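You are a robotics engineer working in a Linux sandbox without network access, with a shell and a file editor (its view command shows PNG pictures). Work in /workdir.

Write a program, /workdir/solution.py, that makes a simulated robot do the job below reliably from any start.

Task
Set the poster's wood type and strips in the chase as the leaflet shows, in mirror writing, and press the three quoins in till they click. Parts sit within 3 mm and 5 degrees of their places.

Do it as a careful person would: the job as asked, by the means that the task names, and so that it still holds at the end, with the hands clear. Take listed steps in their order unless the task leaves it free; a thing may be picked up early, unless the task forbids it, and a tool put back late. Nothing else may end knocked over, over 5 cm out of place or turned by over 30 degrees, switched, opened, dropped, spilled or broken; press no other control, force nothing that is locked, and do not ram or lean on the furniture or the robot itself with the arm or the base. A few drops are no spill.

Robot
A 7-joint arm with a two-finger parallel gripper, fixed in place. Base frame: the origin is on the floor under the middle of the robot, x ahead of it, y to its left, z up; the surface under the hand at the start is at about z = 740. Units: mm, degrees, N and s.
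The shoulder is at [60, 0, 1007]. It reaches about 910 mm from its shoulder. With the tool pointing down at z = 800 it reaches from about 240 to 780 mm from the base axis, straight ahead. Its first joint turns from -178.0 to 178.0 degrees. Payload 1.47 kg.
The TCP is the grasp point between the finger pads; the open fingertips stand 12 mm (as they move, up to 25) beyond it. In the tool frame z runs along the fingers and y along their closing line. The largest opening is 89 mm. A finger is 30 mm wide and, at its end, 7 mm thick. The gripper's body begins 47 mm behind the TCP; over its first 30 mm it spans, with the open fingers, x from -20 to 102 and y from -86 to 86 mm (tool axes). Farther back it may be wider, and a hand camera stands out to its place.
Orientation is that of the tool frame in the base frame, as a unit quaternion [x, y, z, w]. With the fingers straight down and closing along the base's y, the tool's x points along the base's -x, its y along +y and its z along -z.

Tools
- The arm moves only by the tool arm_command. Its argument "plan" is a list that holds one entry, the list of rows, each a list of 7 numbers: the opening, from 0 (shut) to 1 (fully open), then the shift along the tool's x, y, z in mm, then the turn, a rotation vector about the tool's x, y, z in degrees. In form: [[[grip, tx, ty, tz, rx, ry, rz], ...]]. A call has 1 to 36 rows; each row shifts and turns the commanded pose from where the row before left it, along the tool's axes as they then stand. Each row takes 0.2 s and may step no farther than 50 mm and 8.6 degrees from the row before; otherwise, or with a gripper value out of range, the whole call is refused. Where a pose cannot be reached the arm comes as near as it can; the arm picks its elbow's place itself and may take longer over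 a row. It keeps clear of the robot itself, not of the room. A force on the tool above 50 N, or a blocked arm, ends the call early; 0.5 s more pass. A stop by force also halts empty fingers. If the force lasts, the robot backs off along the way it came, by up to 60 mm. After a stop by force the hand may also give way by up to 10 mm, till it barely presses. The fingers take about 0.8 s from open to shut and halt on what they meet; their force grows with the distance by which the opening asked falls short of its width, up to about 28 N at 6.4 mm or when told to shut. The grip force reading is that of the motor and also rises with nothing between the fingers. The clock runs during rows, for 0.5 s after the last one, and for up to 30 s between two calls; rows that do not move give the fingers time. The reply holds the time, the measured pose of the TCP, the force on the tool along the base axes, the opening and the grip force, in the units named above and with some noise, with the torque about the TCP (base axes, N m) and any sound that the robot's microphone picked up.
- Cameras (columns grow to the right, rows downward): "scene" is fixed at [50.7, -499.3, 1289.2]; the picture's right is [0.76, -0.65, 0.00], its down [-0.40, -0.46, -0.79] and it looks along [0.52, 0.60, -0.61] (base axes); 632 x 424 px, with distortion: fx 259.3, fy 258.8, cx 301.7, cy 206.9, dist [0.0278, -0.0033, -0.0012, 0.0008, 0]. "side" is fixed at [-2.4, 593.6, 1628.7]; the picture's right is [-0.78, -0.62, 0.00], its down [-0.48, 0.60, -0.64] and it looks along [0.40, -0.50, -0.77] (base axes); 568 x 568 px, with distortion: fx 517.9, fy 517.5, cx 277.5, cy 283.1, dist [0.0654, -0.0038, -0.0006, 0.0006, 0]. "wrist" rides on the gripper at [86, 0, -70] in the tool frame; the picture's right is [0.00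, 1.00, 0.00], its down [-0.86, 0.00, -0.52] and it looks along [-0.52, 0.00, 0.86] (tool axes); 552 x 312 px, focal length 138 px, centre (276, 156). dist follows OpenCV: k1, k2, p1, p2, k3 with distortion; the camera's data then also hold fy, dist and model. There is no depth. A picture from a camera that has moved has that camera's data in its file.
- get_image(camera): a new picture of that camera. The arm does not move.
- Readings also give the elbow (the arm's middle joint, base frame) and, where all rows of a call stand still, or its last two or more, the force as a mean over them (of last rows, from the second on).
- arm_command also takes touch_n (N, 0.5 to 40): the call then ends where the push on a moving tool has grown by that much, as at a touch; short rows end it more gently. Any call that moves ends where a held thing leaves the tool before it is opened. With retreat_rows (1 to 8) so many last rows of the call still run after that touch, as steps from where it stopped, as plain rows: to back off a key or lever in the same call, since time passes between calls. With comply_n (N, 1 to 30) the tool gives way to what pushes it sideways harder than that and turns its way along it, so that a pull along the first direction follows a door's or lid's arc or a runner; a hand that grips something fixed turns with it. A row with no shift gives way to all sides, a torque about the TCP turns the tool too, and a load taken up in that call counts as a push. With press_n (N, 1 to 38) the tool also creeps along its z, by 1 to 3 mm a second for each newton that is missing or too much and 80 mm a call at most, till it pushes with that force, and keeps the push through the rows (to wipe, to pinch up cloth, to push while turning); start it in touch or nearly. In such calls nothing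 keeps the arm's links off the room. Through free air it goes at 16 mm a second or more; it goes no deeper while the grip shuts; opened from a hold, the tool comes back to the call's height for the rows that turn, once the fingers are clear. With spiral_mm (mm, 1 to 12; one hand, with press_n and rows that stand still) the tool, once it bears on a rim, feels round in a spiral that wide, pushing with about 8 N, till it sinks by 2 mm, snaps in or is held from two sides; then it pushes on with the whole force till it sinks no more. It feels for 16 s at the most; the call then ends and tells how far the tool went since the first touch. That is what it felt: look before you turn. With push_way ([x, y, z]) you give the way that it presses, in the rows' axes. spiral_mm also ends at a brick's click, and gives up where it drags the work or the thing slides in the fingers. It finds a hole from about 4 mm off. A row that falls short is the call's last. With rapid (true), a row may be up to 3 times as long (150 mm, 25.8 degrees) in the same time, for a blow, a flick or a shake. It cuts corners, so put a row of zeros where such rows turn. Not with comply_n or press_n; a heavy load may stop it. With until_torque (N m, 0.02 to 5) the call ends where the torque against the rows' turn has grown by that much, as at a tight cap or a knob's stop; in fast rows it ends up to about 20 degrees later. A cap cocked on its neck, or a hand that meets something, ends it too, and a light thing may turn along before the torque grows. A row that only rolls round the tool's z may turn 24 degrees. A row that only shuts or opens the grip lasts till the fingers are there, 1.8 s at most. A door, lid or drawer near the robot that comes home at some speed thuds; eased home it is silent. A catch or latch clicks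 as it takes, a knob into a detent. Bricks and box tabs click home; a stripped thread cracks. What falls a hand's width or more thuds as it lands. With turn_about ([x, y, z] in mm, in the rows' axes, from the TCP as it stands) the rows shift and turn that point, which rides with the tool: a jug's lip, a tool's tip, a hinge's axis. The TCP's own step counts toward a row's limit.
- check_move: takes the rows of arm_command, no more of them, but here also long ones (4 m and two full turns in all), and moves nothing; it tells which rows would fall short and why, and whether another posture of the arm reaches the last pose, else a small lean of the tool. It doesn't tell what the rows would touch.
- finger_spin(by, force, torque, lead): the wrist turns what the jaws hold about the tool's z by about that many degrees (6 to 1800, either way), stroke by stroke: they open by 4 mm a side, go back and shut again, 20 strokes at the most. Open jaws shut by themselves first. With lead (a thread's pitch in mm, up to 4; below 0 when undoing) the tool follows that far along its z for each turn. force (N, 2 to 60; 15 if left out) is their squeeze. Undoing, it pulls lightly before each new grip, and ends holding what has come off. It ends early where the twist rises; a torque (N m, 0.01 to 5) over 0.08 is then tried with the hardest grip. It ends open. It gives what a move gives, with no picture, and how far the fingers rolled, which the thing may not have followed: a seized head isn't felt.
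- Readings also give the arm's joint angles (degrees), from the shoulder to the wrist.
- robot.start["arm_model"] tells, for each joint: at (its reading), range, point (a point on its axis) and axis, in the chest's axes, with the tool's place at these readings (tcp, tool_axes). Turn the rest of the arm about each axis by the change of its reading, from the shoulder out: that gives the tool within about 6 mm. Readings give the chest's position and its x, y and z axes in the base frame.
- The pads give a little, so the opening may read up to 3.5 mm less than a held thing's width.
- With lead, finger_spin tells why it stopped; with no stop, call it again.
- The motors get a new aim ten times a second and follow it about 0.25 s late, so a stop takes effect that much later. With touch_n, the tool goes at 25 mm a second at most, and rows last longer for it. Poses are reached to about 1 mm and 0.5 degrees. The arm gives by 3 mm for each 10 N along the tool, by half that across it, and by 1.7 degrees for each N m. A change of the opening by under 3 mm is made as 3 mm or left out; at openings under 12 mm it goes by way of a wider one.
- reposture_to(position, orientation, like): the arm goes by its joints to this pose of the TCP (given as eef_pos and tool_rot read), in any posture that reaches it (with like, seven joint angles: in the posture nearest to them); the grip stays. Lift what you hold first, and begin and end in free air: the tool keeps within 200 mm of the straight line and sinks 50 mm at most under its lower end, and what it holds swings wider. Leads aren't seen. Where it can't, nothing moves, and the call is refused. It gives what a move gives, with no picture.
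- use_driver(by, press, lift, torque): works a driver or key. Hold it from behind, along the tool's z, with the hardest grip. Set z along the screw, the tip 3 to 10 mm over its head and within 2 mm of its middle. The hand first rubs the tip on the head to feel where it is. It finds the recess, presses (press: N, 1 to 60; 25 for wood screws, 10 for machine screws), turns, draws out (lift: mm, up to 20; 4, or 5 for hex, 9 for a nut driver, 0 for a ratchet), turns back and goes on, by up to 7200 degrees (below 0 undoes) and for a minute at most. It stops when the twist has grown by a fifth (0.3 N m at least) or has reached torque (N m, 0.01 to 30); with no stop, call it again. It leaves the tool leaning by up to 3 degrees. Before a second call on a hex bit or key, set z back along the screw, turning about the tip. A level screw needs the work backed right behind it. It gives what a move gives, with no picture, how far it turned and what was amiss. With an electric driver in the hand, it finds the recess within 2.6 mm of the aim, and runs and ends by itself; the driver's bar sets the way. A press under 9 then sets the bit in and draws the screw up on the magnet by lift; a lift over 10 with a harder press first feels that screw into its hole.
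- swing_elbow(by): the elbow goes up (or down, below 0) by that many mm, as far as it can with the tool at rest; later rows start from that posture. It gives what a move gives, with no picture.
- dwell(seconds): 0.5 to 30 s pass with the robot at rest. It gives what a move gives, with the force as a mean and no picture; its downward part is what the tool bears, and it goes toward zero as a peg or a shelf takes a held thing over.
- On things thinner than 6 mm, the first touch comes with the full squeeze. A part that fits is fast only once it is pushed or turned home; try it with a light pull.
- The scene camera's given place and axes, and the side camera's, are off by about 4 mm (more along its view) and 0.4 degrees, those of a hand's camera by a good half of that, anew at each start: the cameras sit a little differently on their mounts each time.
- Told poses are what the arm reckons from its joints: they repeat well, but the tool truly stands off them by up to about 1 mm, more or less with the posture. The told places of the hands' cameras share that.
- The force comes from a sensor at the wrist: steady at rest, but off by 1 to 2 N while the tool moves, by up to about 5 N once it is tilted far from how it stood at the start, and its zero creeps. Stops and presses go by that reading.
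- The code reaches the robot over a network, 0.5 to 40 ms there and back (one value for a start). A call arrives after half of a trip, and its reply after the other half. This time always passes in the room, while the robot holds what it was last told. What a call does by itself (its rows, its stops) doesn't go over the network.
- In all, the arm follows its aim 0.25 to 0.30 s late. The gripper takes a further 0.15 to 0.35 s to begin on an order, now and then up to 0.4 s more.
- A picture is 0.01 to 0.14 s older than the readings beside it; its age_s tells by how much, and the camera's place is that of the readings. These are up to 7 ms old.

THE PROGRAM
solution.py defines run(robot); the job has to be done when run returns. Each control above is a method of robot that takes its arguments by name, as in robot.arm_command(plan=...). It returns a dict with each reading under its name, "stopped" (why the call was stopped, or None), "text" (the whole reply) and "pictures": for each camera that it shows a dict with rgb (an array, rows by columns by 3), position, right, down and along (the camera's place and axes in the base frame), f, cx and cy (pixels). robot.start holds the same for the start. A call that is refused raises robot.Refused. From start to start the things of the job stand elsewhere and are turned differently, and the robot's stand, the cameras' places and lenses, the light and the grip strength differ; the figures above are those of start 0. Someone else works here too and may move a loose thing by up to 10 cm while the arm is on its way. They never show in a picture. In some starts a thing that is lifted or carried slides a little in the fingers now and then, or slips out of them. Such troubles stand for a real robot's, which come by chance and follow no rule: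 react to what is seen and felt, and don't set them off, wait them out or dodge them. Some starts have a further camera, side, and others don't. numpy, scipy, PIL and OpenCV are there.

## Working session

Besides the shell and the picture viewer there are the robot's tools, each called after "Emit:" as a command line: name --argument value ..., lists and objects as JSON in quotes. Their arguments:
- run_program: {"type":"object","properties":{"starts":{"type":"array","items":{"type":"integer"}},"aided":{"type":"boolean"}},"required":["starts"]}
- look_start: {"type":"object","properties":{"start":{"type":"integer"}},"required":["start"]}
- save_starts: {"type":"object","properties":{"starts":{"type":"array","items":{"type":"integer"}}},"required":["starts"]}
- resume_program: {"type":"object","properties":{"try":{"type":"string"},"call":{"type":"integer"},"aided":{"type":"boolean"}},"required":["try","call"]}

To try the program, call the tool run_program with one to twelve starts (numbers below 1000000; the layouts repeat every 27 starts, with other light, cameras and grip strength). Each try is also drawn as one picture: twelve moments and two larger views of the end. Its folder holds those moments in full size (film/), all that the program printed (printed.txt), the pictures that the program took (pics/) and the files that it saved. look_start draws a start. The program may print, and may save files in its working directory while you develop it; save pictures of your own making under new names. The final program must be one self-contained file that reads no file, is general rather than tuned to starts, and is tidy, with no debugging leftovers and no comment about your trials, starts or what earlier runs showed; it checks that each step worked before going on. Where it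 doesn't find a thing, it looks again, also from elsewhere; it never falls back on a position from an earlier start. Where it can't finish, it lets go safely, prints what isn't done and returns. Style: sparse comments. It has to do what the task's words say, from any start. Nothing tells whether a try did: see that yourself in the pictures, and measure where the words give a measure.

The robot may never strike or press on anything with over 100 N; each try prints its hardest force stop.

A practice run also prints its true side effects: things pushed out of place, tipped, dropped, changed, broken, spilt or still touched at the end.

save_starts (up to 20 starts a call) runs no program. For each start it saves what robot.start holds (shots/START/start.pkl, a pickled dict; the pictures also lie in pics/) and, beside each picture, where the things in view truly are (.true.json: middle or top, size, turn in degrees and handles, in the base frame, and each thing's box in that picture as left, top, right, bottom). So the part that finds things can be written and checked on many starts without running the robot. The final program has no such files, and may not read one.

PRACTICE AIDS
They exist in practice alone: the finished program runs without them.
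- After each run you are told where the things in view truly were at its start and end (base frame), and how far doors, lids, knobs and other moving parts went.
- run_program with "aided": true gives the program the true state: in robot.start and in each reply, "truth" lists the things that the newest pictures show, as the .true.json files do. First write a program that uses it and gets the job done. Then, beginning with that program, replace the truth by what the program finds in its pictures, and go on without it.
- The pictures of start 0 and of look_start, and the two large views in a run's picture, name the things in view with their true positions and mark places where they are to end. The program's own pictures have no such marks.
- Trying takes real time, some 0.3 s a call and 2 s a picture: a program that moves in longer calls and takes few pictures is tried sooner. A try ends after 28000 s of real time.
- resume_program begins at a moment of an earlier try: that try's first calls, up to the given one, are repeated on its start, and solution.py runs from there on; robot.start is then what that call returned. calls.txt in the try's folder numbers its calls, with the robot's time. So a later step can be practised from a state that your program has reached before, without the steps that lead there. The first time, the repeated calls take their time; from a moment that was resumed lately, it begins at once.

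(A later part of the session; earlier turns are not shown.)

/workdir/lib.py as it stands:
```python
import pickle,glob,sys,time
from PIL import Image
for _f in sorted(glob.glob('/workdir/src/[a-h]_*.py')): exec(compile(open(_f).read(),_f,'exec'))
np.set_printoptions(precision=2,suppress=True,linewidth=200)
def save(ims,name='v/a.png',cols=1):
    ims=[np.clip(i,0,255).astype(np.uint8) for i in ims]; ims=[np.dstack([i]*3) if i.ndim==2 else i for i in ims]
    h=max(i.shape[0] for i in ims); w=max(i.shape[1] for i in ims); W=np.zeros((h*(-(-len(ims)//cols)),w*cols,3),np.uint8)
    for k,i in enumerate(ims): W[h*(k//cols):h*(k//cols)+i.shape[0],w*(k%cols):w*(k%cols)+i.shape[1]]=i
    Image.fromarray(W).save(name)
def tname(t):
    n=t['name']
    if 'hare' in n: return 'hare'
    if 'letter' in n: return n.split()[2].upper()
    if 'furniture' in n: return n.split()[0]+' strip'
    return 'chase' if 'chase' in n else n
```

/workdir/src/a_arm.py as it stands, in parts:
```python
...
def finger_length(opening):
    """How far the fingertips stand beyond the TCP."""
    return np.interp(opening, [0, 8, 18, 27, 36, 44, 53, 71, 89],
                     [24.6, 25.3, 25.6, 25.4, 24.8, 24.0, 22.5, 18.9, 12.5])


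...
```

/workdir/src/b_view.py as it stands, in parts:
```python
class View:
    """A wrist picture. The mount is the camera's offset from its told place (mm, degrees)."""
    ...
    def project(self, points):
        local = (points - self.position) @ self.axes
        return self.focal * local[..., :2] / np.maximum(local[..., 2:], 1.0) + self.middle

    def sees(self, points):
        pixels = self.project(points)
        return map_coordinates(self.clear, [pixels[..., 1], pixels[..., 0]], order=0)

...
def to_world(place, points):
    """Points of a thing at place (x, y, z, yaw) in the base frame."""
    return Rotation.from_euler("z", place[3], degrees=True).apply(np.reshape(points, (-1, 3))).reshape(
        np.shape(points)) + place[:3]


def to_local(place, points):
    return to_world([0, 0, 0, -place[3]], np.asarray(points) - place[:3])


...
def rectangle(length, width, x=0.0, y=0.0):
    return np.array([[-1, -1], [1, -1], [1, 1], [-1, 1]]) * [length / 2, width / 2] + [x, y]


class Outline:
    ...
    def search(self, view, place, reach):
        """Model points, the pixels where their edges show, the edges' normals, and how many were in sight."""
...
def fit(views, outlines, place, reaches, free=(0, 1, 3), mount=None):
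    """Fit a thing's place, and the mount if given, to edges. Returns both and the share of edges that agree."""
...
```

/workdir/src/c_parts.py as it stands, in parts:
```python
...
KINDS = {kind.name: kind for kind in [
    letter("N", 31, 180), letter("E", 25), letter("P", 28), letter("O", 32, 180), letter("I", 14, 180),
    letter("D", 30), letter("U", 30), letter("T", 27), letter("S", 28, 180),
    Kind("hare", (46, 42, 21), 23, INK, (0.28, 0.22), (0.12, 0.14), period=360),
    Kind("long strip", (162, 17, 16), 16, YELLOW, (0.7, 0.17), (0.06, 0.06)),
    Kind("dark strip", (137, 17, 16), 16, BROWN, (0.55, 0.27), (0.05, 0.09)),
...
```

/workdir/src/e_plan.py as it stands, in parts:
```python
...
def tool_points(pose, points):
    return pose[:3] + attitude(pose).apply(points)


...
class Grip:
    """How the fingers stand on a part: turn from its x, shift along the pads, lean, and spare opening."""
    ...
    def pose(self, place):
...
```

```bash
cd /workdir && cat runs/012_start0/log.txt; ls runs/012_start0; ls runs/012_start0/film; sed -n 1,60p runs/012_start0/calls.txt | cut -c1-200
```

```text
[7] chase [ 434.6   12.2  761.2  160.7] [ 1.8  1.3 -7.   0.  -0.6  0.3] 0.88 leaflet [663.3  -4.3 740.2  -1.1]
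[12] survey long strip:0.96 long strip:0.95 D:0.94 O:0.94 reglet:0.94 P:0.93 hare:0.92 U:0.91 dark strip:0.90 N:0.89 E:0.88 S:0.87 rule:0.87 O:0.86 short quoin:0.84 dark strip:0.71 I:0.83 long quoin:0.57
[12] dark strip [ 543.6 -314.4  744.2   81.5]
[14]   z -0.20 0.91
[14]   seen [ 544.5 -316.1  744.2   81.6] 0.96 0.92 [ 0.9 -1.7  0.   0.1]
[14]   grip 180 0.00 (0, 0) 10 w 16.80 [-0.9 -0.5 -0.4 -0.1  0.1 -0.1]
[15]   hand [-8.4  1.6  6.3] -0.80 0.46 16.80
[15]   bumped [ 0.3 -0.5  9.7 -0.5 -0.1  0.1]
[15]   slid [ 6.  -0.4 17.9] [-2.1 -0.9  9.1]
[16]   set [ 3.5 -0.  -0.5] 0.09 [ 434.4   12.9  761.2  160.7]
[16] long strip [ 420.4 -299.2  744.2   84.4]
[18]   z -1.00 1.00
[18]   seen [ 419.7 -301.   744.2   83.5] 0.94 1.00 [-0.7 -1.8  0.  -0.9]
[18]   grip 180 0.00 (0, 0) 10 w 16.80 [ 0.8 -0.9  0.8  0.1  0.  -0.2]
[19]   hand [ 0.8  1.5 -1.7] -0.70 1.00 16.80
[19]   bumped [ 0.6 -1.2 11.  -0.1  0.2 -0.2]
[19]   slid [ 5.8 -4.8 19.8] [-2.1 -2.3  8.9]
[20]   set [-0.8 -0.1 -5.2] 0.09 [ 434.5   12.8  761.2  160.8]
[20] hare [ 487.1  396.   744.2  266.1]
[22]   z -0.60 0.94
[22]   seen [ 488.9  395.2  744.2  263.8] 0.92 0.92 [ 1.7 -0.8  0.  -2.3]
[22]   grip 180 0.00 (0, 0) 10 w 42.00 [-3.7  1.1  0.9  0.3  0.3  0.3]
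[23]   hand [-3.1  1.5  0.6] -0.60 0.85 42.00
[23]   bumped [-0.9  0.4 10.7  0.3 -0.2  0.3]
[23]   slid [ 3.8 -2.  18.3] [-2.8 -1.8  9.2]
[24]   set [-0.9 -0.8  4.4] 0.14 [ 434.7   12.9  761.2  160.8]
[24] N [ 344.6  430.6  744.2  144. ]
[26]   z -0.80 0.91
[26]   seen [ 347.1  428.7  744.2  144.5] 0.94 0.90 [ 2.5 -1.9  0.   0.5]
[26]   grip 0 0.00 (0, 0) 10 w 42.00 [ 0.4 -0.1 -1.4 -0.3 -0.1  0.2]
[27]   hand [ 4.1 -1.4  4.1] -1.40 0.90 42.00
[27]   bumped [ 0.8 -0.3  7.9  0.2 -0.   0.1]
[27]   slid [ 3.2 -2.8 14.7] [-1.9 -0.6  7.5]
[28]   set [-0.2 -5.4 -9.9] 0.80 [ 434.6   12.8  761.2  160.8]
[28] E [ 401.7  252.8  744.2   81. ]
[30]   z -0.40 1.00
[30]   seen [ 404.1  250.9  744.2   84.5] 0.90 1.00 [ 2.5 -1.8  0.   3.5]
[30]   grip 0 0.00 (0, 0) 10 w 42.00 [ 1.  -0.2 -1.1 -0.2 -0.5  0.3]
[31]   hand [ 2.   0.6  2.3] -0.50 0.95 42.00
[31]   bumped [-0.2 -0.2  8.6 -0.4  0.1  0.5]
[31]   slid [ 6.6 -2.8 17.2] [-1.5 -2.2  7.1]
[32]   set [ -0.8  -5.4 -13.7] 0.26 [ 434.5   12.5  761.2  160.6]
[32] P [ 407.4  326.6  744.2  270. ]
[34]   z 0.10 0.98
[34]   seen [ 409.4  326.   744.2  269.2] 0.91 0.98 [ 2.1 -0.6  0.  -0.8]
[34]   grip 180 0.00 (0, 0) 10 w 42.00 [-0.8  0.3  0.2  0.1  0.1 -0.2]
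[35]   hand [-1.8  1.5 -1. ] -0.00 0.69 42.00
[35]   bumped [ 0.1  0.5  9.9  0.   0.1  0.1]
[35]   slid [ 6.2 -3.2 17.8] [-1.2 -1.3  8.4]
[36]   set [ 2.5  0.9  4.3] 0.20 [ 434.5   12.9  761.2  160.7]
[36] O [ 569.   280.8  744.2   45. ]
[38]   z -0.10 1.00
[38]   seen [ 570.6  278.2  744.2   47.3] 0.94 1.00 [ 1.6 -2.6  0.   2.3]
[38]   grip 0 0.00 (0, 0) 10 w 42.00 [-1.7  0.2 -0.   0.3  0.   0.1]
[39]   hand [ 1.8 -1.2 -0.3] -1.40 0.68 42.00
[39]   bumped [ 3.  -0.5 30.9  0.1  1.   0.2]
[39]   slid [ 2.9 -1.2  7.8] [-0.7 -0.1  2.4]
[40]   set [  2.   -4.5 -30.1] 0.67 [ 434.9   12.3  761.2  160.8]
[40] reglet [ 501.9 -310.1  744.2   82.2]
[42]   z -0.60 1.00
[42]   seen [ 502.1 -311.1  744.2   82.6] 0.94 1.00 [ 0.2 -0.9  0.   0.4]
[42]   grip 180 0.00 (0, 0) 10 w 7.90 [ 0.6  0.5 -1.2  0.2 -0.   0. ]
[43]   hand [-0.6  1.1 -0.2] -0.60 1.00 7.90
[43]   bumped [ 0.1  0.6  8.9  0.3 -0.2 -0. ]
[43]   slid [ 5.6 -2.6 17.4] [-0.7 -2.   8.7]
[44]   set [ 3.1  1.4 -1.7] 0.58 [ 434.7   12.4  761.2  160.8]
[44] O [ 668.1  294.6  744.2  171. ]
[46]   z 0.00 1.00
[46]   seen [ 668.7  292.3  740.2  172.8] 0.81 1.00 [ 0.7 -2.3 -4.   1.8]
[46]   grip 180 0.00 (0, 0) 10 w 42.00 [ 0.8 -1.4  0.1 -0.2  0.1  0. ]
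[47]   hand [ 0.1  1.3  0.1] -1.30 0.99 42.00
[47]   slid [ 0.3  0.2  0.6] [-0.5  1.6  0.5]
[48]   set [-0.4 -3.5 -4.1] 0.89 [ 434.9   12.7  761.2  160.7]
[48] I [ 329.4  232.1  744.2    0. ]
[50]   z -1.00 0.99
[50]   seen [329.6 230.2 744.2  -2.2] 0.92 1.00 [ 0.2 -1.9  0.  -2.2]
[50]   grip 0 0.00 (0, 0) 10 w 42.00 [ 0.3  0.2 -0.5 -0.1  0.2  0.1]
[51]   hand [ 8.9 -0.2 10.2] -1.20 1.00 42.00
[51]   slid [ 0.4  0.1  0.3] [-0.2  2.6 -0.2]
[52]   set [ -2.9 -34.6  -8.3] 0.28 [ 434.5   12.5  761.2  160.8]
[52] D [ 476.4  247.1  744.2  270. ]
[54]   z -0.10 0.98
[54]   seen [ 478.3  245.6  744.2  269.2] 0.95 0.98 [ 1.9 -1.5  0.  -0.8]
[54]   grip 180 0.00 (0, 0) 10 w 42.00 [ 0.5 -0.7 -0.7 -0.2 -0.1 -0.1]
[55]   hand [-3.8  1.5  3.3] -0.20 1.00 42.00
[55]   slid [ 0.5 -0.   0.2] [-0.8  1.6 -0. ]
[56]   set [-0.1 -3.2 -9.1] 0.45 [ 434.6   12.5  761.2  160.8]
[56] U [ 481.   322.2  744.2  261. ]
[58]   z -0.20 0.93
[58]   seen [ 483.2  320.7  744.2  262.6] 0.91 0.94 [ 2.2 -1.6  0.   1.6]
[58]   grip 180 0.00 (0, 0) 10 w 42.00 [ 0.6 -0.1 -0.1 -0.1 -0.2 -0.1]
[59]   hand [-1.7  1.3 -0.1] 0.60 0.96 42.00
[59]   slid [ 0.2  0.5  0. ] [-0.3  1.4  0.4]
[60]   set [  0.5  -4.3 -12.2] 0.88 [ 434.8   12.5  761.2  160.7]
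[65] survey long strip:0.95 rule:0.91 S:0.87 short quoin:0.85 dark strip:0.71 long quoin:0.56
[74] survey rule:0.97 long strip:0.95 long quoin:0.95 dark strip:0.92 T:0.92 S:0.90 short quoin:0.76 short quoin:0.57
[74] T [ 337.1  346.7  744.2   99. ]
[76]   z 0.10 1.00
[76]   seen [ 339.7  346.7  744.2   95.2] 0.92 1.00 [ 2.6 -0.   0.  -3.8]
[76]   grip 0 0.00 (0, 0) 10 w 42.00 [ 0.4 -0.3 -0.3 -0.1 -0.2  0. ]
[77]   hand [ 9.3 -0.5  9.6] -1.20 0.98 42.00
[77]   slid [-0.3  0.5  0.1] [-0.5  1.5  0.6]
[78]   set [-3.3  4.6  6.3] 0.52 [ 434.9   11.2  761.2  160.6]
[78] S [ 413.3  417.7  744.2  153. ]
[80]   z 0.60 0.90
[80]   seen [ 414.3  416.3  744.2  157.3] 0.89 0.90 [ 1.  -1.4  0.   4.3]
[80]   grip 180 0.00 (0, 0) 10 w 42.00 [ 0.7 -1.1  1.  -0.  -0.1 -0.1]
[81]   hand [ 0.2  1.1 -0.6] 1.70 0.80 42.00
[81]   slid [-0.1  0.7 -0.1] [-0.1  1.5  1.8]
[82]   set [-1.7  3.7 11.9] 0.20 [ 435.1   11.4  761.2  160.6]
[82] rule [ 463.6 -307.9  744.2   82.2]
[84]   z -12.30 0.99
[84]   seen [ 463.4 -309.2  727.9   82.5] 0.96 0.99 [ -0.2  -1.3 -16.3   0.3]
[84]   grip 180 0.00 (0, 0) 10 w 10.10 [-1.2 -1.   1.8 -0.2 -0.   0.2]
[85]   hand [-0.7  1.4  4.1] -0.80 0.94 10.10
[85]   bumped [-0.8 -0.7  1.4 -0.2  0.3  0.2]
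[85]   slid [ 1.5 -0.   3.3] [-0.6  0.1  1.5]
[86]   set [ 0.9  4.6  2.5] 0.10 [ 435.4   11.1  761.2  160.8]
[86] long strip [ 685.3 -316.9  744.2   88.9]
[88]   z 1.00 1.00
[88]   seen [ 686.8 -321.4  740.2   89.4] 0.97 1.00 [ 1.5 -4.5 -4.   0.5]
[88]   grip 180 0.00 (0, 0) 10 w 16.80 [ 0.8  0.7 -0.4 -0.1  0.  -0.2]
[89]   hand [ 2.5  1.4  0.9] -0.40 1.00 16.80
[89]   slid [ 0.1  0.8 -0.3] [-0.8  0.7 -0.5]
[90]   set [ 0.1 -1.3 -1.1] 0.92 [ 435.5   11.4  761.2  160.7]
[90] dark strip [ 372.9 -289.   744.2   81.5]
[92]   z 0.40 0.90
[92]   seen [ 371.6 -296.6  744.2   81.5] 0.97 0.89 [-1.2 -7.6  0.   0.1]
[92]   grip 180 0.00 (0, 0) 10 w 17.30 [ 0.5 -0.4  1.2 -0.1  0.  -0.2]
[93]   hand [ 1.7  1.  -0.4] -0.60 0.84 17.30
[93]   bumped [ 1.6 -0.  12.9 -0.2 -0.3  0.1]
[93]   slid [  3.8   2.5  16. ] [-1.1 -0.1  5.9]
[94]   set [ 2.8 -0.4  1.4] 0.20 [ 435.6   10.8  761.2  160.6]
[94] short quoin [ 516.1   77.4  744.2  155.5]
[96] short quoin [ 879.6 -102.3  744.2   16.4]
[101] survey short quoin:0.83 long quoin:0.57
[101] short quoin [ 333.3 -209.3  744.2   81.8]
[103]   z 0.60 1.00
[103]   seen [ 331.6 -210.8  744.2   82.7] 0.97 1.00 [-1.7 -1.5  0.   0.9]
[103]   grip 180 0.00 (0, 0) 10 w 19.70 [ 0.6 -0.7 -0.4  0.1 -0.2 -0.1]
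[104]   hand [ 0.5  0.   0.8] 3.10 0.50 19.70
[104]   bumped [ 0.5  0.2  9.3 -0.1 -0.1  0.1]
[105]   set [ 1.8  5.6 -4.7] 0.30 [ 435.2   11.5  761.2  160.7]
[110] survey long quoin:0.58
[119] survey long quoin:0.95 short quoin:0.91
[119] short quoin [ 324.1 -278.3  744.2   81.8]
[130] survey long quoin:0.94 short quoin:0.91
[130] short quoin [ 323.6 -279.3  744.2   81.8]
[141] survey long quoin:0.94 short quoin:0.90
Traceback (most recent call last):
  File "solution.py", line 933, in run
    job.work()
    ~~~~~~~~^^
  File "solution.py", line 909, in work
    self.set_part(slot)
    ~~~~~~~~~~~~~^^^^^^
  File "solution.py", line 902, in set_part
    raise Trouble(f"the {slot.kind.name} could not be set")
<run_path>.Trouble: the short quoin could not be set

calls.txt
film
film.png
log.txt
p.pkl
pics
printed.txt
solution.py
00_0s.png
01_26s.png
02_70s.png
03_98s.png
04_123s.png
05_160s.png
06_212s.png
07_266s.png
08_329s.png
09_410s.png
10_536s.png
11_638s.png
1 5.8 s arm_command
2 5.8 s get_image
3 7.8 s arm_command
4 7.8 s get_image
5 12.5 s arm_command
6 12.5 s get_image
7 15.8 s arm_command
8 19.6 s arm_command
9 20.8 s arm_command
10 24.3 s arm_command
11 26.0 s arm_command
12 26.0 s get_image
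13 30.6 s arm_command
14 30.6 s get_image
15 34.9 s arm_command
16 34.9 s get_image
17 39.5 s arm_command
18 39.5 s get_image
19 45.0 s arm_command
20 45.1 s get_image
21 49.9 s arm_command
22 49.9 s get_image
23 54.2 s arm_command
24 54.3 s get_image
25 60.4 s arm_command
26 60.4 s get_image
27 64.8 s arm_command
28 64.8 s get_image
29 70.0 s arm_command
30 70.0 s get_image
31 71.2 s arm_command
32 71.2 s get_image
33 73.3 s arm_command
34 74.7 s arm_command
35 76.1 s arm_command
36 77.3 s arm_command
37 83.1 s arm_command
38 83.1 s get_image
39 84.8 s arm_command
40 86.9 s arm_command
41 87.7 s arm_command
42 90.1 s arm_command
43 91.1 s arm_command
44 92.7 s arm_command
45 92.7 s get_image
46 98.2 s arm_command
47 98.2 s get_image
48 99.4 s arm_command
49 99.4 s get_image
50 100.9 s arm_command
51 102.3 s arm_command
52 103.7 s arm_command
53 104.9 s arm_command
54 108.3 s arm_command
55 108.3 s get_image
56 110.0 s arm_command
57 112.2 s arm_command
58 113.0 s arm_command
59 115.1 s arm_command
60 116.1 s arm_command
```

```bash
cd /workdir && cat > t12.py <<'E'
from lib import *
P=pickle.load(open('runs/012_start0/p.pkl','rb'))
save([cv2.resize(P[i]['rgb'],None,fx=1.7,fy=1.7,interpolation=cv2.INTER_CUBIC) for i in (12,13,14,15)],cols=2)
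for i in (12,13,14,15): print(P[i]['pose'],P[i]['w'])
E
python t12.py
```

```text
[ 542.8  -314.8   838.2   -98.76    0.01   -0.16] 88.8
[ 546.4  -293.1   817.2   -98.76    0.01   -0.16] 88.8
[524.4  -26.6  811.2   70.3   -0.03   0.16] 16.8
[434.3   11.3  851.6   70.78  -0.19   0.13] 88.8
```

View /workdir/v/a.png

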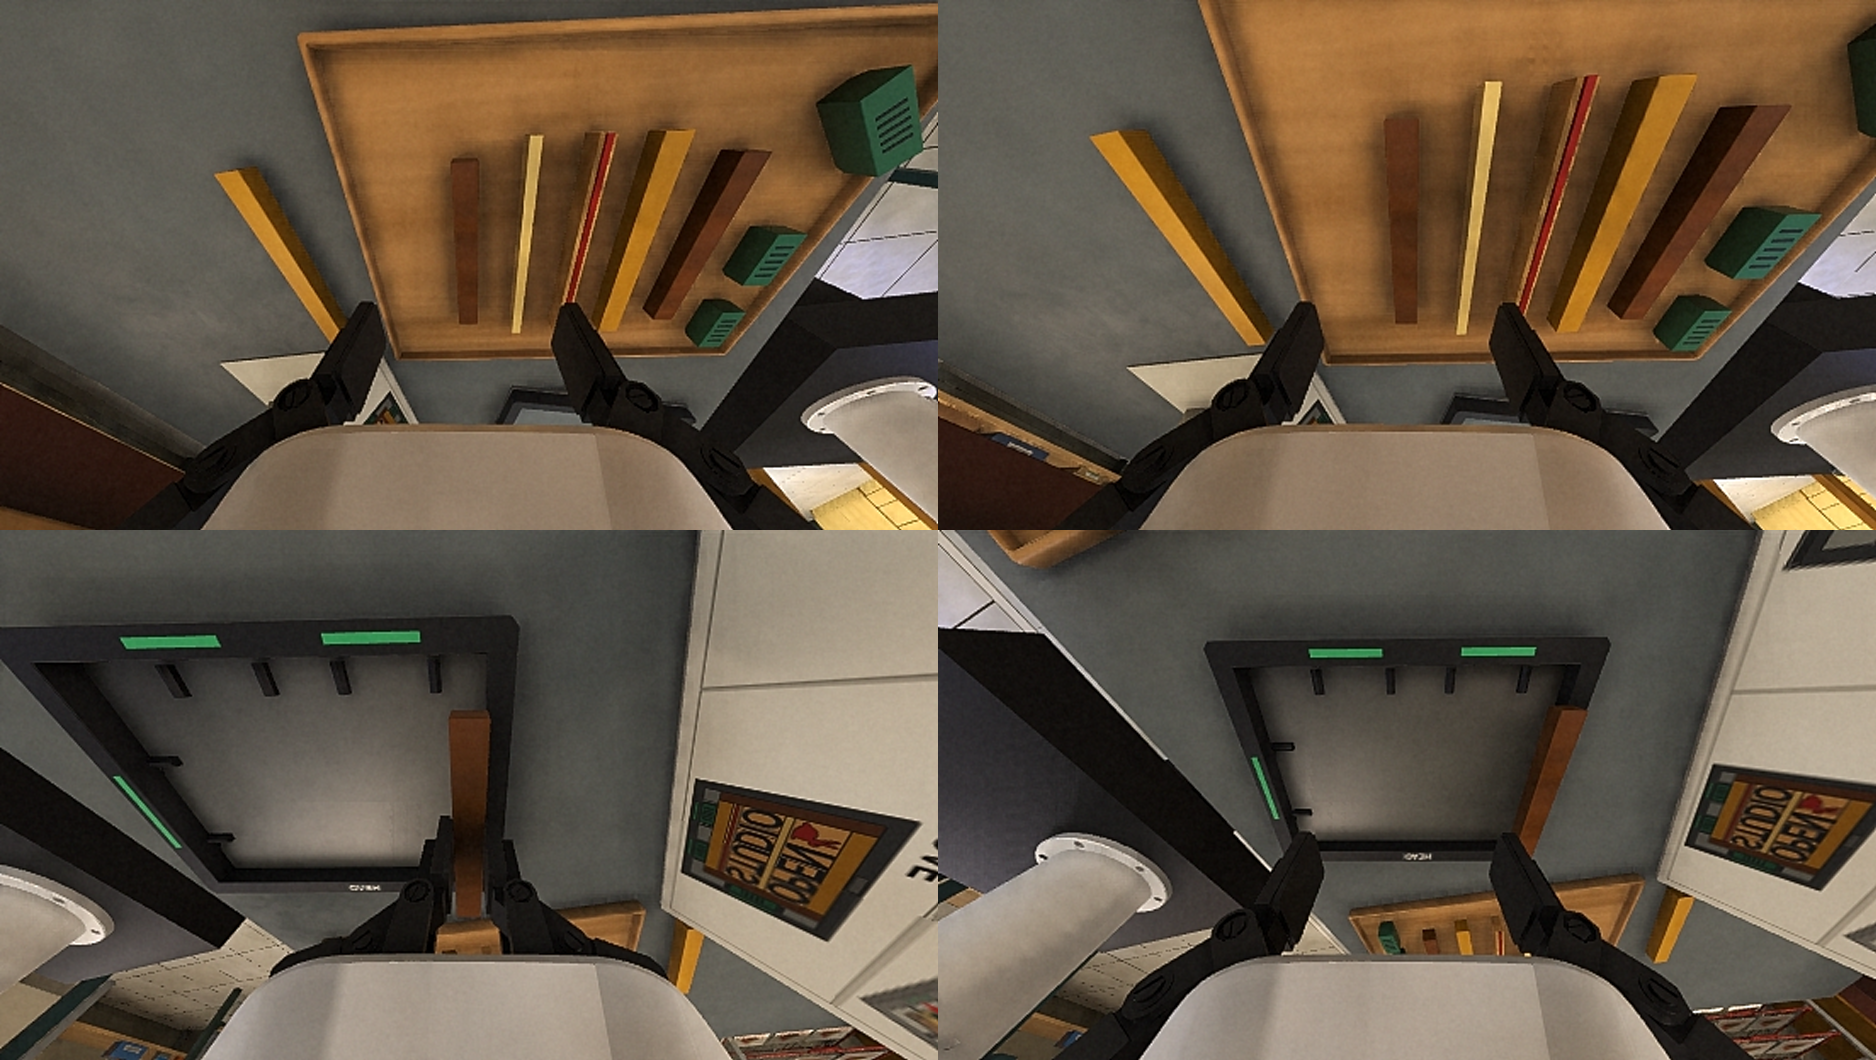

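```bash
cd /workdir && ls shots/0 shots/0/pics 2>/dev/null | head -20; cat > t12.py <<'E'
from lib import *
import json
P=pickle.load(open('runs/012_start0/p.pkl','rb'))
for f in sorted(glob.glob('shots/0/**/*true.json',recursive=True))[:1]:
    d=json.load(open(f)); print(f)
    for t in (d if isinstance(d,list) else d.get('things',d)): print(t)
E
python t12.py | cut -c1-220
```

```text
shots/0:
pics
start.pkl

shots/0/pics:
000_scene.json
000_scene.png
000_scene.true.json
000_side.json
000_side.png
000_side.true.json
000_wrist.json
000_wrist.png
000_wrist.true.json
shots/0/pics/000_scene.true.json
{'name': 'poster chase', 'centre': [433.0, 14.0, 750.0], 'size': [245.0, 185.0, 21.0], 'yaw': 161.0, 'tilt': 0, 'foot_top_z': [740.0, 761.0], 'box': [245, 194, 335, 252]}
{'name': 'poster letter o block', 'centre': [569.0, 279.0, 756.0], 'size': [32.0, 42.0, 23.0], 'yaw': 48.0, 'tilt': 0, 'foot_top_z': [744.0, 767.0], 'box': [269, 169, 280, 177]}
{'name': 'poster letter p block', 'centre': [408.0, 326.0, 756.0], 'size': [28.0, 42.0, 23.0], 'yaw': -90.0, 'tilt': 0, 'foot_top_z': [744.0, 767.0], 'box': [227, 176, 240, 187]}
{'name': 'poster letter e block', 'centre': [403.0, 252.0, 756.0], 'size': [25.0, 42.0, 23.0], 'yaw': 85.0, 'tilt': 0, 'foot_top_z': [744.0, 767.0], 'box': [235, 184, 249, 195]}
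{'name': 'poster letter n block', 'centre': [346.0, 429.0, 756.0], 'size': [31.0, 42.0, 23.0], 'yaw': -35.0, 'tilt': 0, 'foot_top_z': [744.0, 767.0], 'box': [201, 171, 212, 182]}
{'name': 'hare cut block', 'centre': [487.0, 396.0, 756.0], 'size': [46.0, 42.0, 23.0], 'yaw': -96.0, 'tilt': 0, 'foot_top_z': [744.0, 767.0], 'box': [235, 163, 249, 174]}
{'name': 'poster letter s block', 'centre': [414.0, 417.0, 756.0], 'size': [28.0, 42.0, 23.0], 'yaw': 158.0, 'tilt': 0, 'foot_top_z': [744.0, 767.0], 'box': [219, 167, 228, 178]}
{'name': 'poster letter t block', 'centre': [338.0, 347.0, 756.0], 'size': [27.0, 42.0, 23.0], 'yaw': 96.0, 'tilt': 0, 'foot_top_z': [744.0, 767.0], 'box': [207, 180, 221, 191]}
{'name': 'poster letter u block', 'centre': [482.0, 321.0, 756.0], 'size': [30.0, 42.0, 23.0], 'yaw': -97.0, 'tilt': 0, 'foot_top_z': [744.0, 767.0], 'box': [244, 170, 257, 181]}
{'name': 'poster letter d block', 'centre': [477.0, 247.0, 756.0], 'size': [30.0, 42.0, 23.0], 'yaw': -90.0, 'tilt': 0, 'foot_top_z': [744.0, 767.0], 'box': [253, 178, 267, 190]}
{'name': 'poster letter i block', 'centre': [329.0, 231.0, 756.0], 'size': [14.0, 42.0, 23.0], 'yaw': 178.0, 'tilt': 0, 'foot_top_z': [744.0, 767.0], 'box': [222, 195, 231, 205]}
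{'name': 'poster letter o block', 'centre': [668.0, 294.0, 752.0], 'size': [32.0, 42.0, 23.0], 'yaw': -7.0, 'tilt': 0, 'foot_top_z': [740.0, 763.0], 'box': [285, 160, 297, 170]}
{'name': 'long furniture strip', 'centre': [686.0, -318.0, 748.0], 'size': [162.0, 17.0, 16.0], 'yaw': 90.0, 'tilt': 0, 'foot_top_z': [740.0, 756.0], 'box': [400, 223, 458, 259]}
{'name': 'long furniture strip', 'centre': [419.0, -299.0, 752.0], 'size': [162.0, 17.0, 16.0], 'yaw': -96.0, 'tilt': 0, 'foot_top_z': [744.0, 760.0], 'box': [338, 260, 392, 314]}
{'name': 'dark furniture strip', 'centre': [544.0, -315.0, 752.0], 'size': [137.0, 17.0, 16.0], 'yaw': -98.0, 'tilt': 0, 'foot_top_z': [744.0, 760.0], 'box': [376, 244, 423, 285]}
{'name': 'dark furniture strip', 'centre': [371.0, -293.0, 752.0], 'size': [137.0, 17.0, 16.0], 'yaw': -98.0, 'tilt': 0, 'foot_top_z': [744.0, 760.0], 'box': [328, 270, 372, 322]}
```

```bash
cd /workdir && cat >> lib.py <<'E'
def mkview(p,mount=None): return View(p,p['w'],p['mount'] if mount is None else np.array(mount,float))
def draw(v,polys,k=3,col=(0,255,255),im=None):
    im=cv2.resize(v.rgb,None,fx=k,fy=k,interpolation=cv2.INTER_CUBIC) if im is None else im
    for p in polys: cv2.polylines(im,[np.int32(((v.project(p)+.5)*k-.5)*16)],True,col,1,cv2.LINE_AA,4)
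    return im
def box3(place,l,w,z,x=0,y=0): return to_world(place,np.c_[rectangle(l,w,x,y),np.full(4,z)])
E
cat > t12.py <<'E'
from lib import *
P=pickle.load(open('runs/012_start0/p.pkl','rb'))
p=P[14]; v=mkview(p); ch=p['chase']; pose=p['pose']
k=KINDS['dark strip']; g=Grip(k,180)
top=tool_points(pose,[0,0,finger_length(17)-4.8]); ex=np.array([*top[:2],top[2]-16,pose[3]-180])
print('expected',ex,to_local(ch,ex[:3]))
im=draw(v,[box3(ex,137,17,16)],4)
im=draw(v,[box3(ch,245,185,0),box3(ch,217.6,157.8,0),box3(ch,217.6,157.8,-16)],4,(255,0,255),im)
save([np.clip(im*1.5,0,255)[150:1050,:1500]])
for free in ((0,1,3),(0,1,2,3)):
    pl,_,sh=fit([v],k.outlines,ex,(4,3,2),free=free); print(to_local(ex,pl[:3]),pl[3]-ex[3],sh)
E
python t12.py
```

```text
expected [ 524.34  -26.59  774.43 -109.7 ] [-97.54   6.97  13.23]
[2.46 0.96 0.  ] -0.6668941110768145 0.5
[-7.24  1.59  5.96] -0.781861458472676 0.5
```

View /workdir/v/a.png

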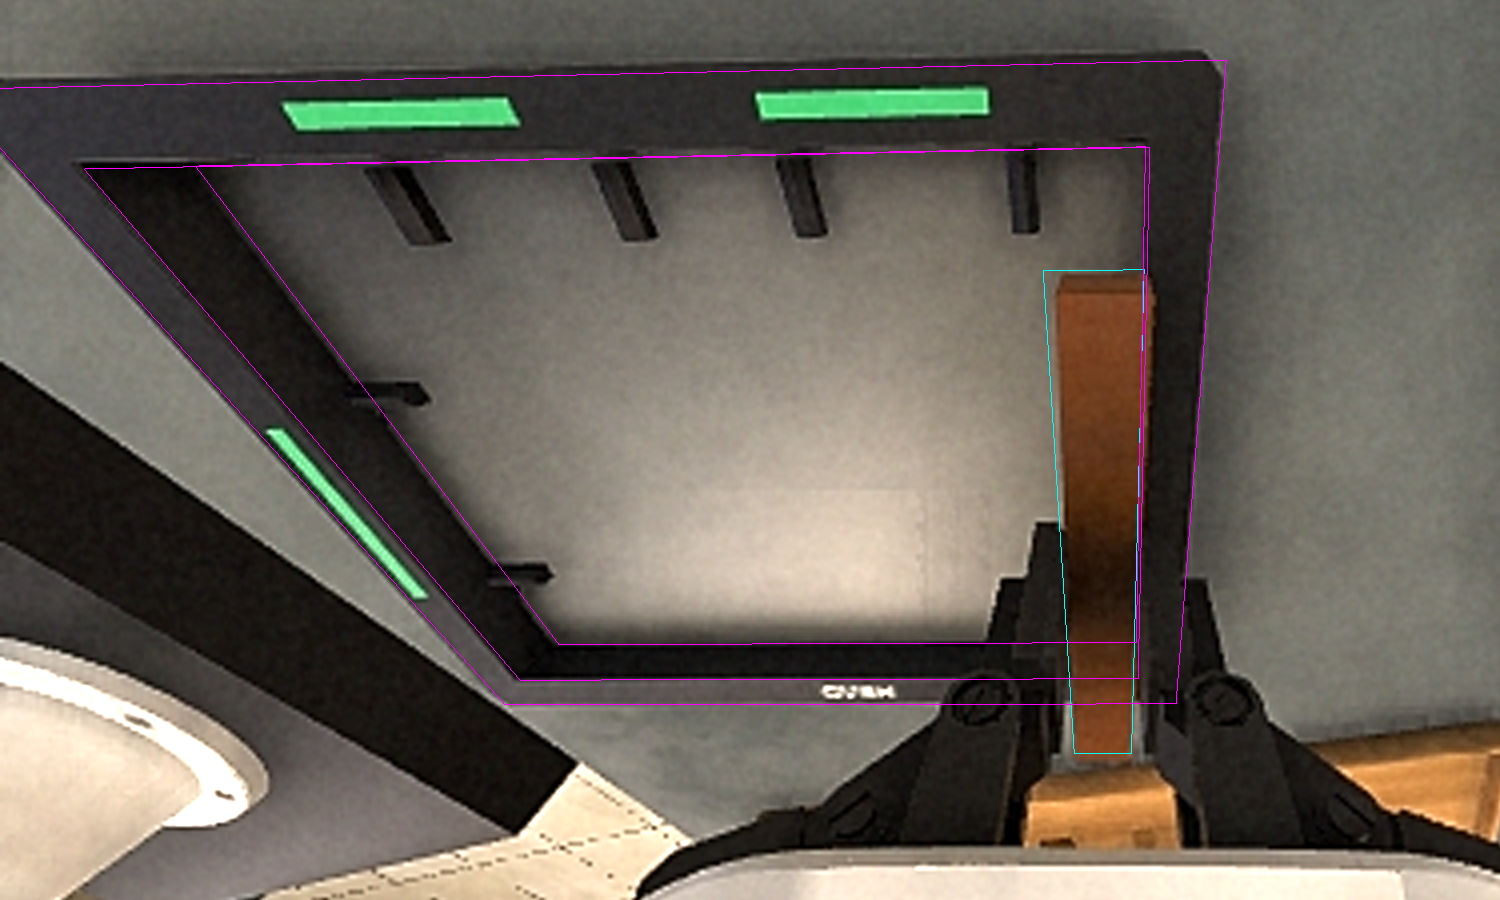

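```bash
cd /workdir && cat > t12.py <<'E'
from lib import *
P=pickle.load(open('runs/012_start0/p.pkl','rb'))
ims=[]
for name,idx,pl,tr in (('dark strip',(12,13),[544.5,-316.1,744.2,81.6],[544,-315,744,82]),('long strip',(86,87),[686.8,-321.4,740.2,89.4],[686,-318,740,90]),('dark strip',(90,91),[371.6,-296.6,744.2,81.5],[371,-293,744,82])):
    k=KINDS[name]; pl=np.array(pl)
    for i in idx:
        v=mkview(P[i]); im=draw(v,[box3(pl,*k.size)],5)
        im=draw(v,[box3(np.array(tr,float),*k.size)],5,(255,0,255),im)
        pts,pix,ac,n=k.outlines[0].search(v,pl,2)
        for q in pix: cv2.circle(im,tuple(np.int32((q+.5)*5-.5)),2,(255,255,255),-1)
        ims.append(im[100:1100,1230:1530]*1.3)
save(ims,cols=6)
for mount in ([1.8,1.3,-7,0,-.6,.3],[0.89,0.6,-6.84,-0.14,-0.24,0.05]):
  for name,idx,pl in (('dark strip',(12,13),[544,-315,744,82]),('long strip',(16,17),[419,-299,744,84]),('long strip',(86,87),[686,-318,740,90]),('dark strip',(90,91),[371,-293,744,82])):
    print(name,[fit([mkview(P[i],mount)],KINDS[name].outlines,pl,(4,3,2))[0]-pl for i in idx])
E
python t12.py
```

```text
dark strip [array([ 0.64, -1.44,  0.  , -0.54]), array([ 0.54, -1.03,  0.  , -0.36])]
long strip [array([ 0.76, -2.48,  0.  , -0.52]), array([ 0.82, -1.93,  0.  , -0.48])]
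long strip [array([ 0.89, -3.26,  0.  , -0.64]), array([ 0.81, -3.56,  0.  , -0.59])]
dark strip [array([ 0.67, -3.88,  0.  , -0.6 ]), array([ 0.72, -3.59,  0.  , -0.45])]
dark strip [array([ 0.42, -1.64,  0.  , -0.14]), array([ 0.53, -1.21,  0.  ,  0.03])]
long strip [array([ 0.55, -2.7 ,  0.  , -0.12]), array([ 0.84, -2.07,  0.  , -0.08])]
long strip [array([ 0.7 , -3.39,  0.  , -0.24]), array([ 0.84, -3.66,  0.  , -0.19])]
dark strip [array([ 0.49, -4.12,  0.  , -0.2 ]), array([ 0.76, -3.77,  0.  , -0.04])]
```

View /workdir/v/a.png

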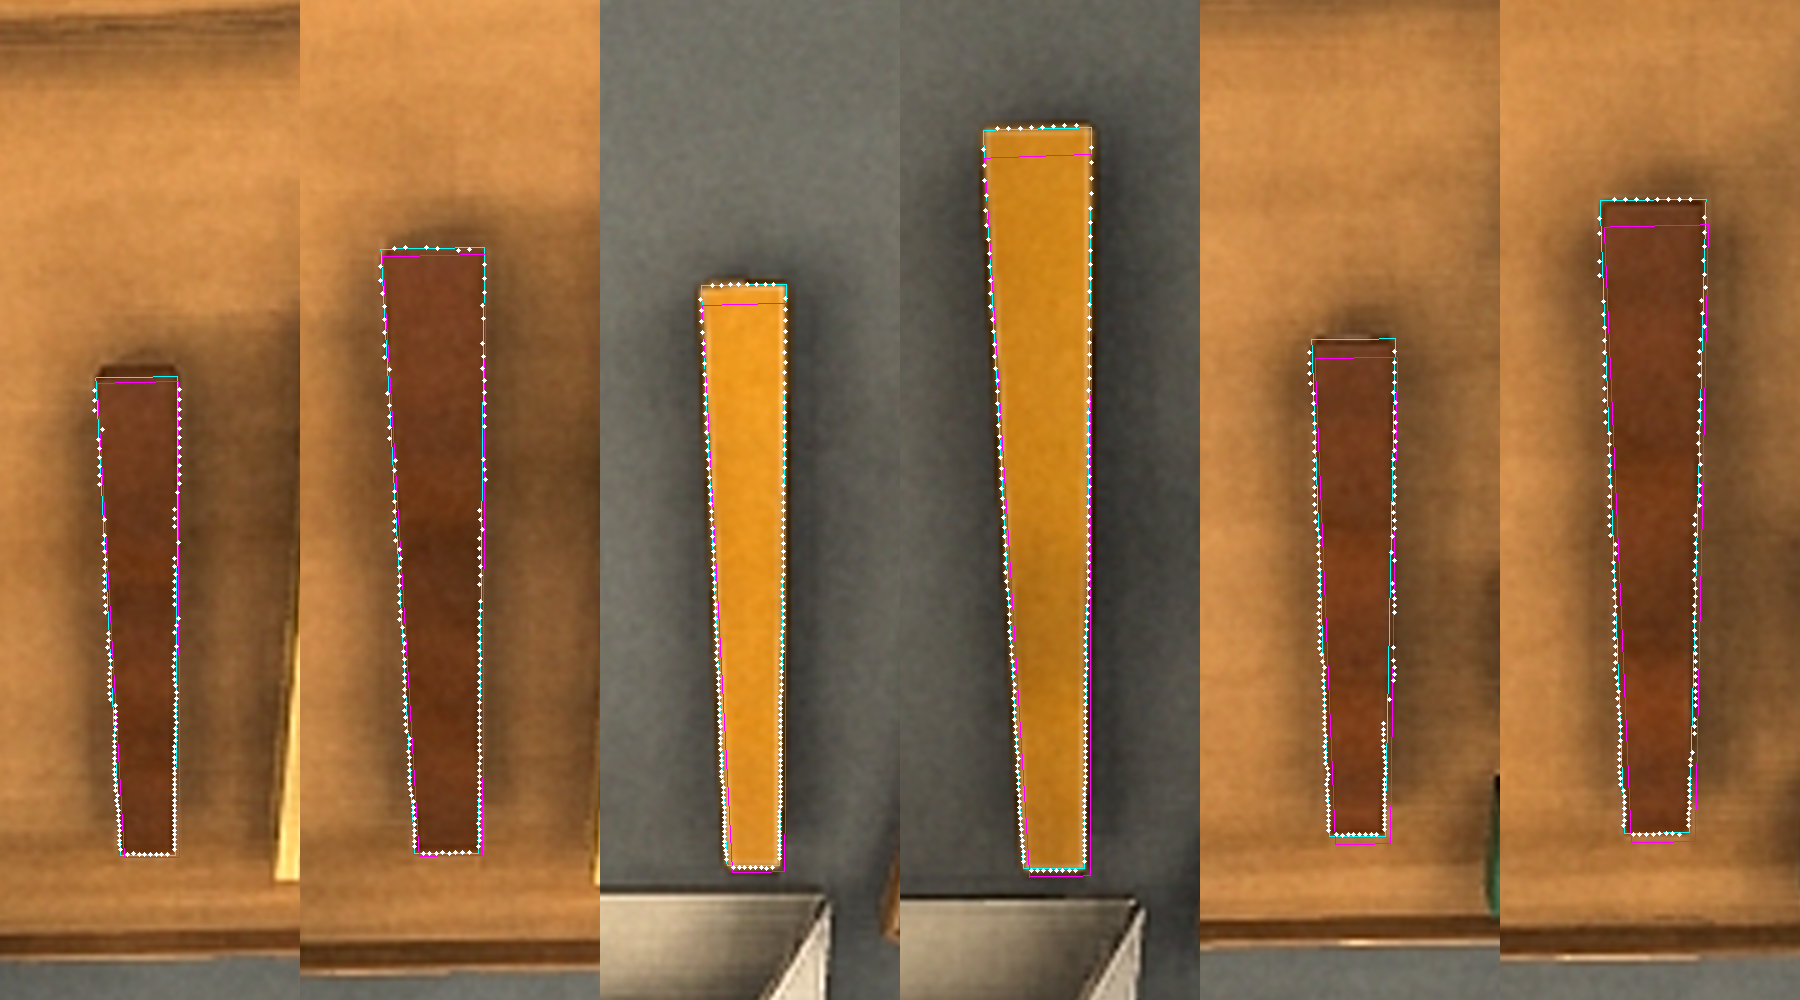

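```bash
cd /workdir && cat > t12.py <<'E'
from lib import *
for run in ('012','011'):
  P=pickle.load(open(f'runs/{run}_start0/p.pkl','rb'))
  mount=[0.89,0.6,-6.84,-0.14,-0.24,0.05]
  for name,pl in (('dark strip',[544,-315,744,82]),('long strip',[419,-299,744,84]),('long strip',[686,-318,740,90]),('dark strip',[371,-293,744,82])):
    print(run,name,pl)
    for i,p in enumerate(P):
        if 'w' not in p: p=dict(p,w=88.8)
        v=View(p,p['w'],np.array(mount))
        if np.linalg.norm(v.position[:2]-pl[:2])>170 or not v.sees(box3(np.array(pl,float),*KINDS[name].size)).all(): continue
        r,_,s=fit([v],KINDS[name].outlines,pl,(4,3,2))
        if s>.8: print('  ',i,v.position.round(),r-pl,round(s,2))
E
python t12.py
```

```text
012 dark strip [544, -315, 744, 82]
   11 [ 491. -272. 1001.] [ 0.96 -0.54  0.   -0.03] 1.0
   12 [ 529. -404.  914.] [ 0.42 -1.64  0.   -0.14] 0.91
   13 [ 533. -382.  893.] [ 0.53 -1.21  0.    0.03] 0.93
012 long strip [419, -299, 744, 84]
   11 [ 491. -272. 1001.] [ 1.17 -1.21  0.   -0.01] 1.0
   16 [ 413. -390.  916.] [ 0.55 -2.7   0.   -0.12] 1.0
   17 [ 416. -367.  893.] [ 0.84 -2.07  0.   -0.08] 1.0
012 long strip [686, -318, 740, 90]
   10 [ 688. -312. 1001.] [ 1.19 -1.01  0.    0.03] 1.0
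   63 [ 687. -312. 1003.] [ 1.06 -1.02  0.    0.1 ] 1.0
   70 [ 640. -216. 1002.] [ 1.19 -0.92  0.    0.04] 1.0
   86 [ 685. -406.  915.] [ 0.7  -3.39  0.   -0.24] 0.99
   87 [ 685. -385.  892.] [ 0.84 -3.66  0.   -0.19] 1.0
012 dark strip [371, -293, 744, 82]
   16 [ 413. -390.  916.] [ 0.81 -2.84  0.   -0.14] 0.99
   17 [ 416. -367.  893.] [ 1.23 -2.33  0.   -0.16] 0.96
   73 [ 434. -140. 1002.] [ 0.68 -2.33  0.   -0.02] 1.0
   90 [ 361. -378.  915.] [ 0.49 -4.12  0.   -0.2 ] 0.83
   91 [ 364. -356.  894.] [ 0.76 -3.77  0.   -0.04] 0.95
011 dark strip [544, -315, 744, 82]
   28 [ 513. -223.  905.] [ 0.6  -0.14  0.   -0.05] 1.0
011 long strip [419, -299, 744, 84]
   26 [ 476. -220.  905.] [ 1.23 -1.42  0.   -0.21] 1.0
   29 [ 427. -243.  861.] [ 1.29 -1.31  0.   -0.06] 0.97
   30 [ 431. -213.  905.] [ 0.93 -1.92  0.   -0.07] 1.0
   32 [ 385. -207.  905.] [ 0.64 -1.39  0.    0.02] 1.0
   36 [ 330. -401.  905.] [-0.07 -3.38  0.    0.  ] 1.0
011 long strip [686, -318, 740, 90]
011 dark strip [371, -293, 744, 82]
   30 [ 431. -213.  905.] [ 1.54 -1.31  0.   -0.19] 1.0
   31 [ 381. -237.  861.] [ 1.91 -1.57  0.    0.03] 0.8
   32 [ 385. -207.  905.] [ 1.24 -1.91  0.   -0.18] 0.99
   34 [ 331. -241.  905.] [ 0.85 -1.95  0.    0.01] 1.0
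   35 [ 310. -378.  861.] [ 0.41 -3.93  0.    0.  ] 1.0
   36 [ 330. -401.  905.] [ 0.77 -3.33  0.   -0.05] 1.0
```

```bash
cd /workdir && cat > t12.py <<'E'
from lib import *
P=pickle.load(open('runs/012_start0/p.pkl','rb'))
ims=[]
for name,i,shift in (('dark strip',14,.63),('long strip',18,.8),('reglet',42,-.6),('rule',84,1.15),('long strip',88,-.7),('dark strip',92,.3)):
    p=P[i]; v=mkview(p); pose=p['pose']; k=KINDS[name]
    top=tool_points(pose,[-shift,0,finger_length(k.size[1])-4.8]); ex=np.array([*top[:2],top[2]-k.size[2],pose[3]-180])
    im=draw(v,[box3(ex,*k.size)],5)
    ims.append(im[200:1200,1230:1530]*1.3)
save(ims,cols=6)
E
python t12.py
```

```text
(no output)
```

View /workdir/v/a.png

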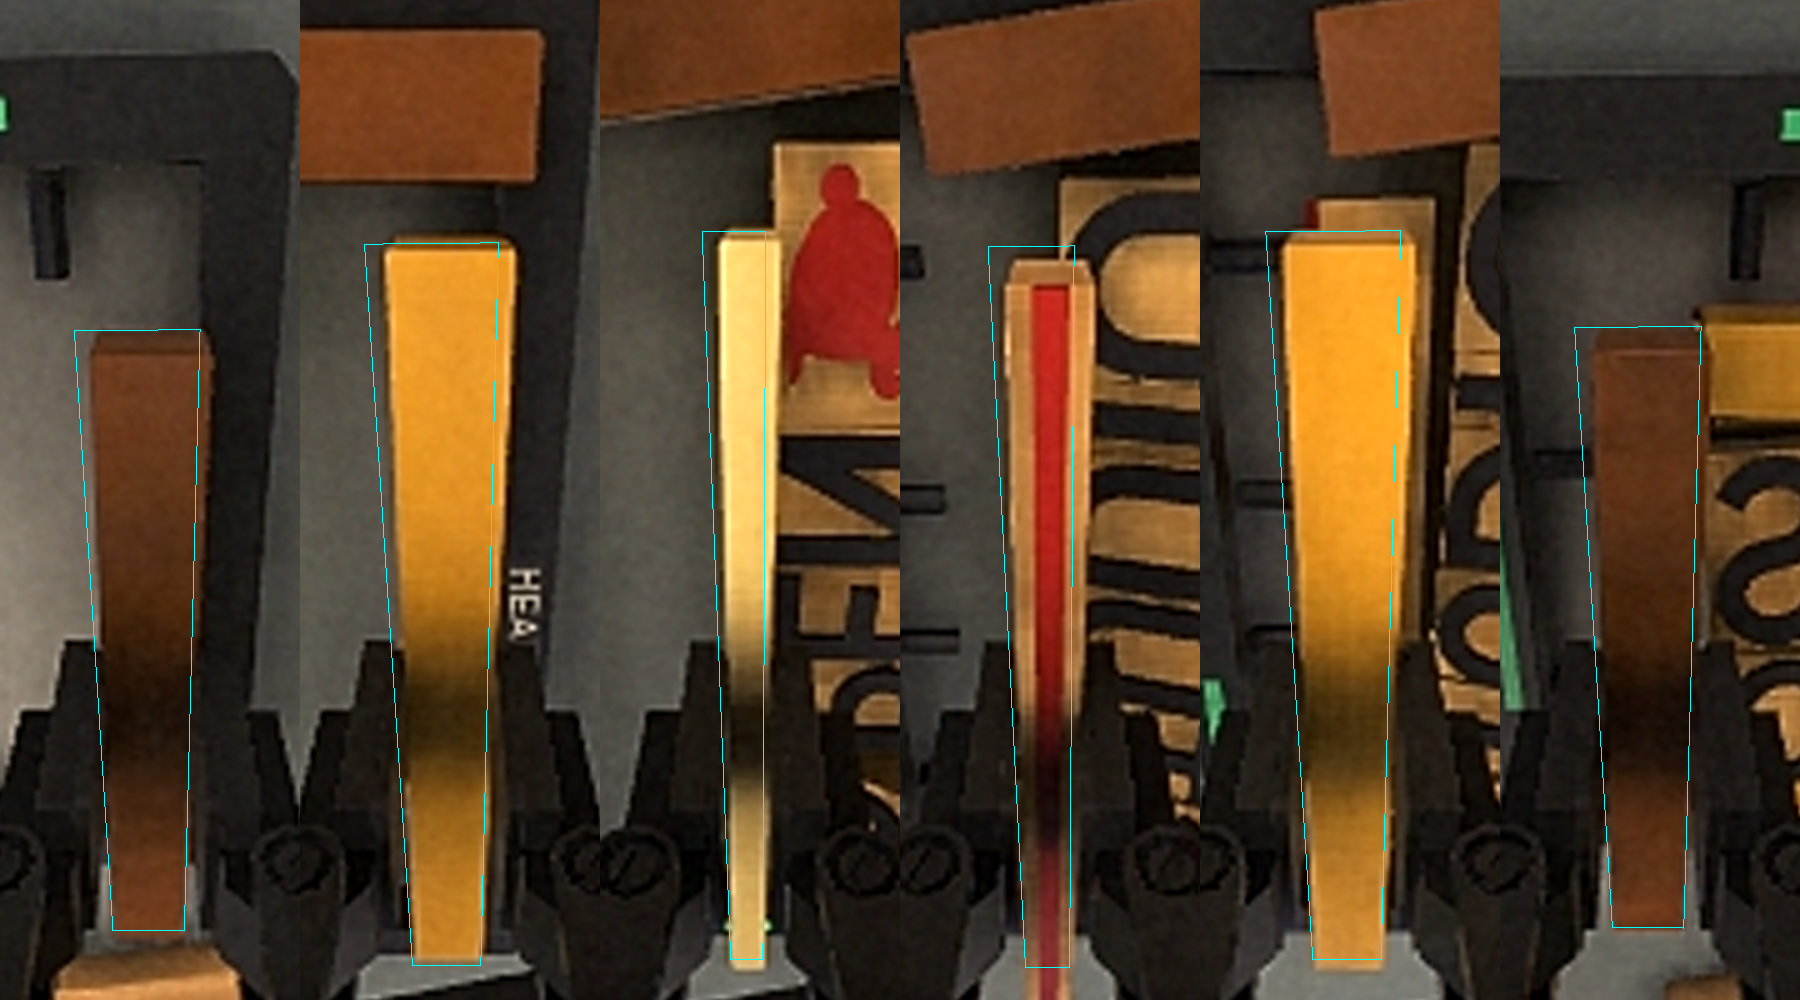

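```bash
cd /workdir && cat > t12.py <<'E'
from lib import *
P=pickle.load(open('runs/012_start0/p.pkl','rb'))
ims=[]
for i,y in ((12,75),(13,50),(14,110),(90,68),(91,40),(92,110)):
    ims.append(cv2.resize(P[i]['rgb'][y-22:y+22,250:302].astype(np.float32)*1.7,None,fx=10,fy=10,interpolation=cv2.INTER_CUBIC))
save(ims,cols=3)
print(P[91]['rgb'][34:50,276]); print(P[91]['position'],P[91]['pose'])
E
python t12.py
```

```text
[[146  96  52]
 [146  96  50]
 [147  99  51]
 [148 101  53]
 [145  97  52]
 [146  98  52]
 [144  96  49]
 [142  95  50]
 [141  94  49]
 [140  94  50]
 [140  94  50]
 [138  92  49]
 [140  93  50]
 [138  92  49]
 [132  87  46]
 [129  84  44]]
[ 365.2 -353.5  887.7] [ 377.2  -267.4   818.    -98.51    0.01   -0.16]
```

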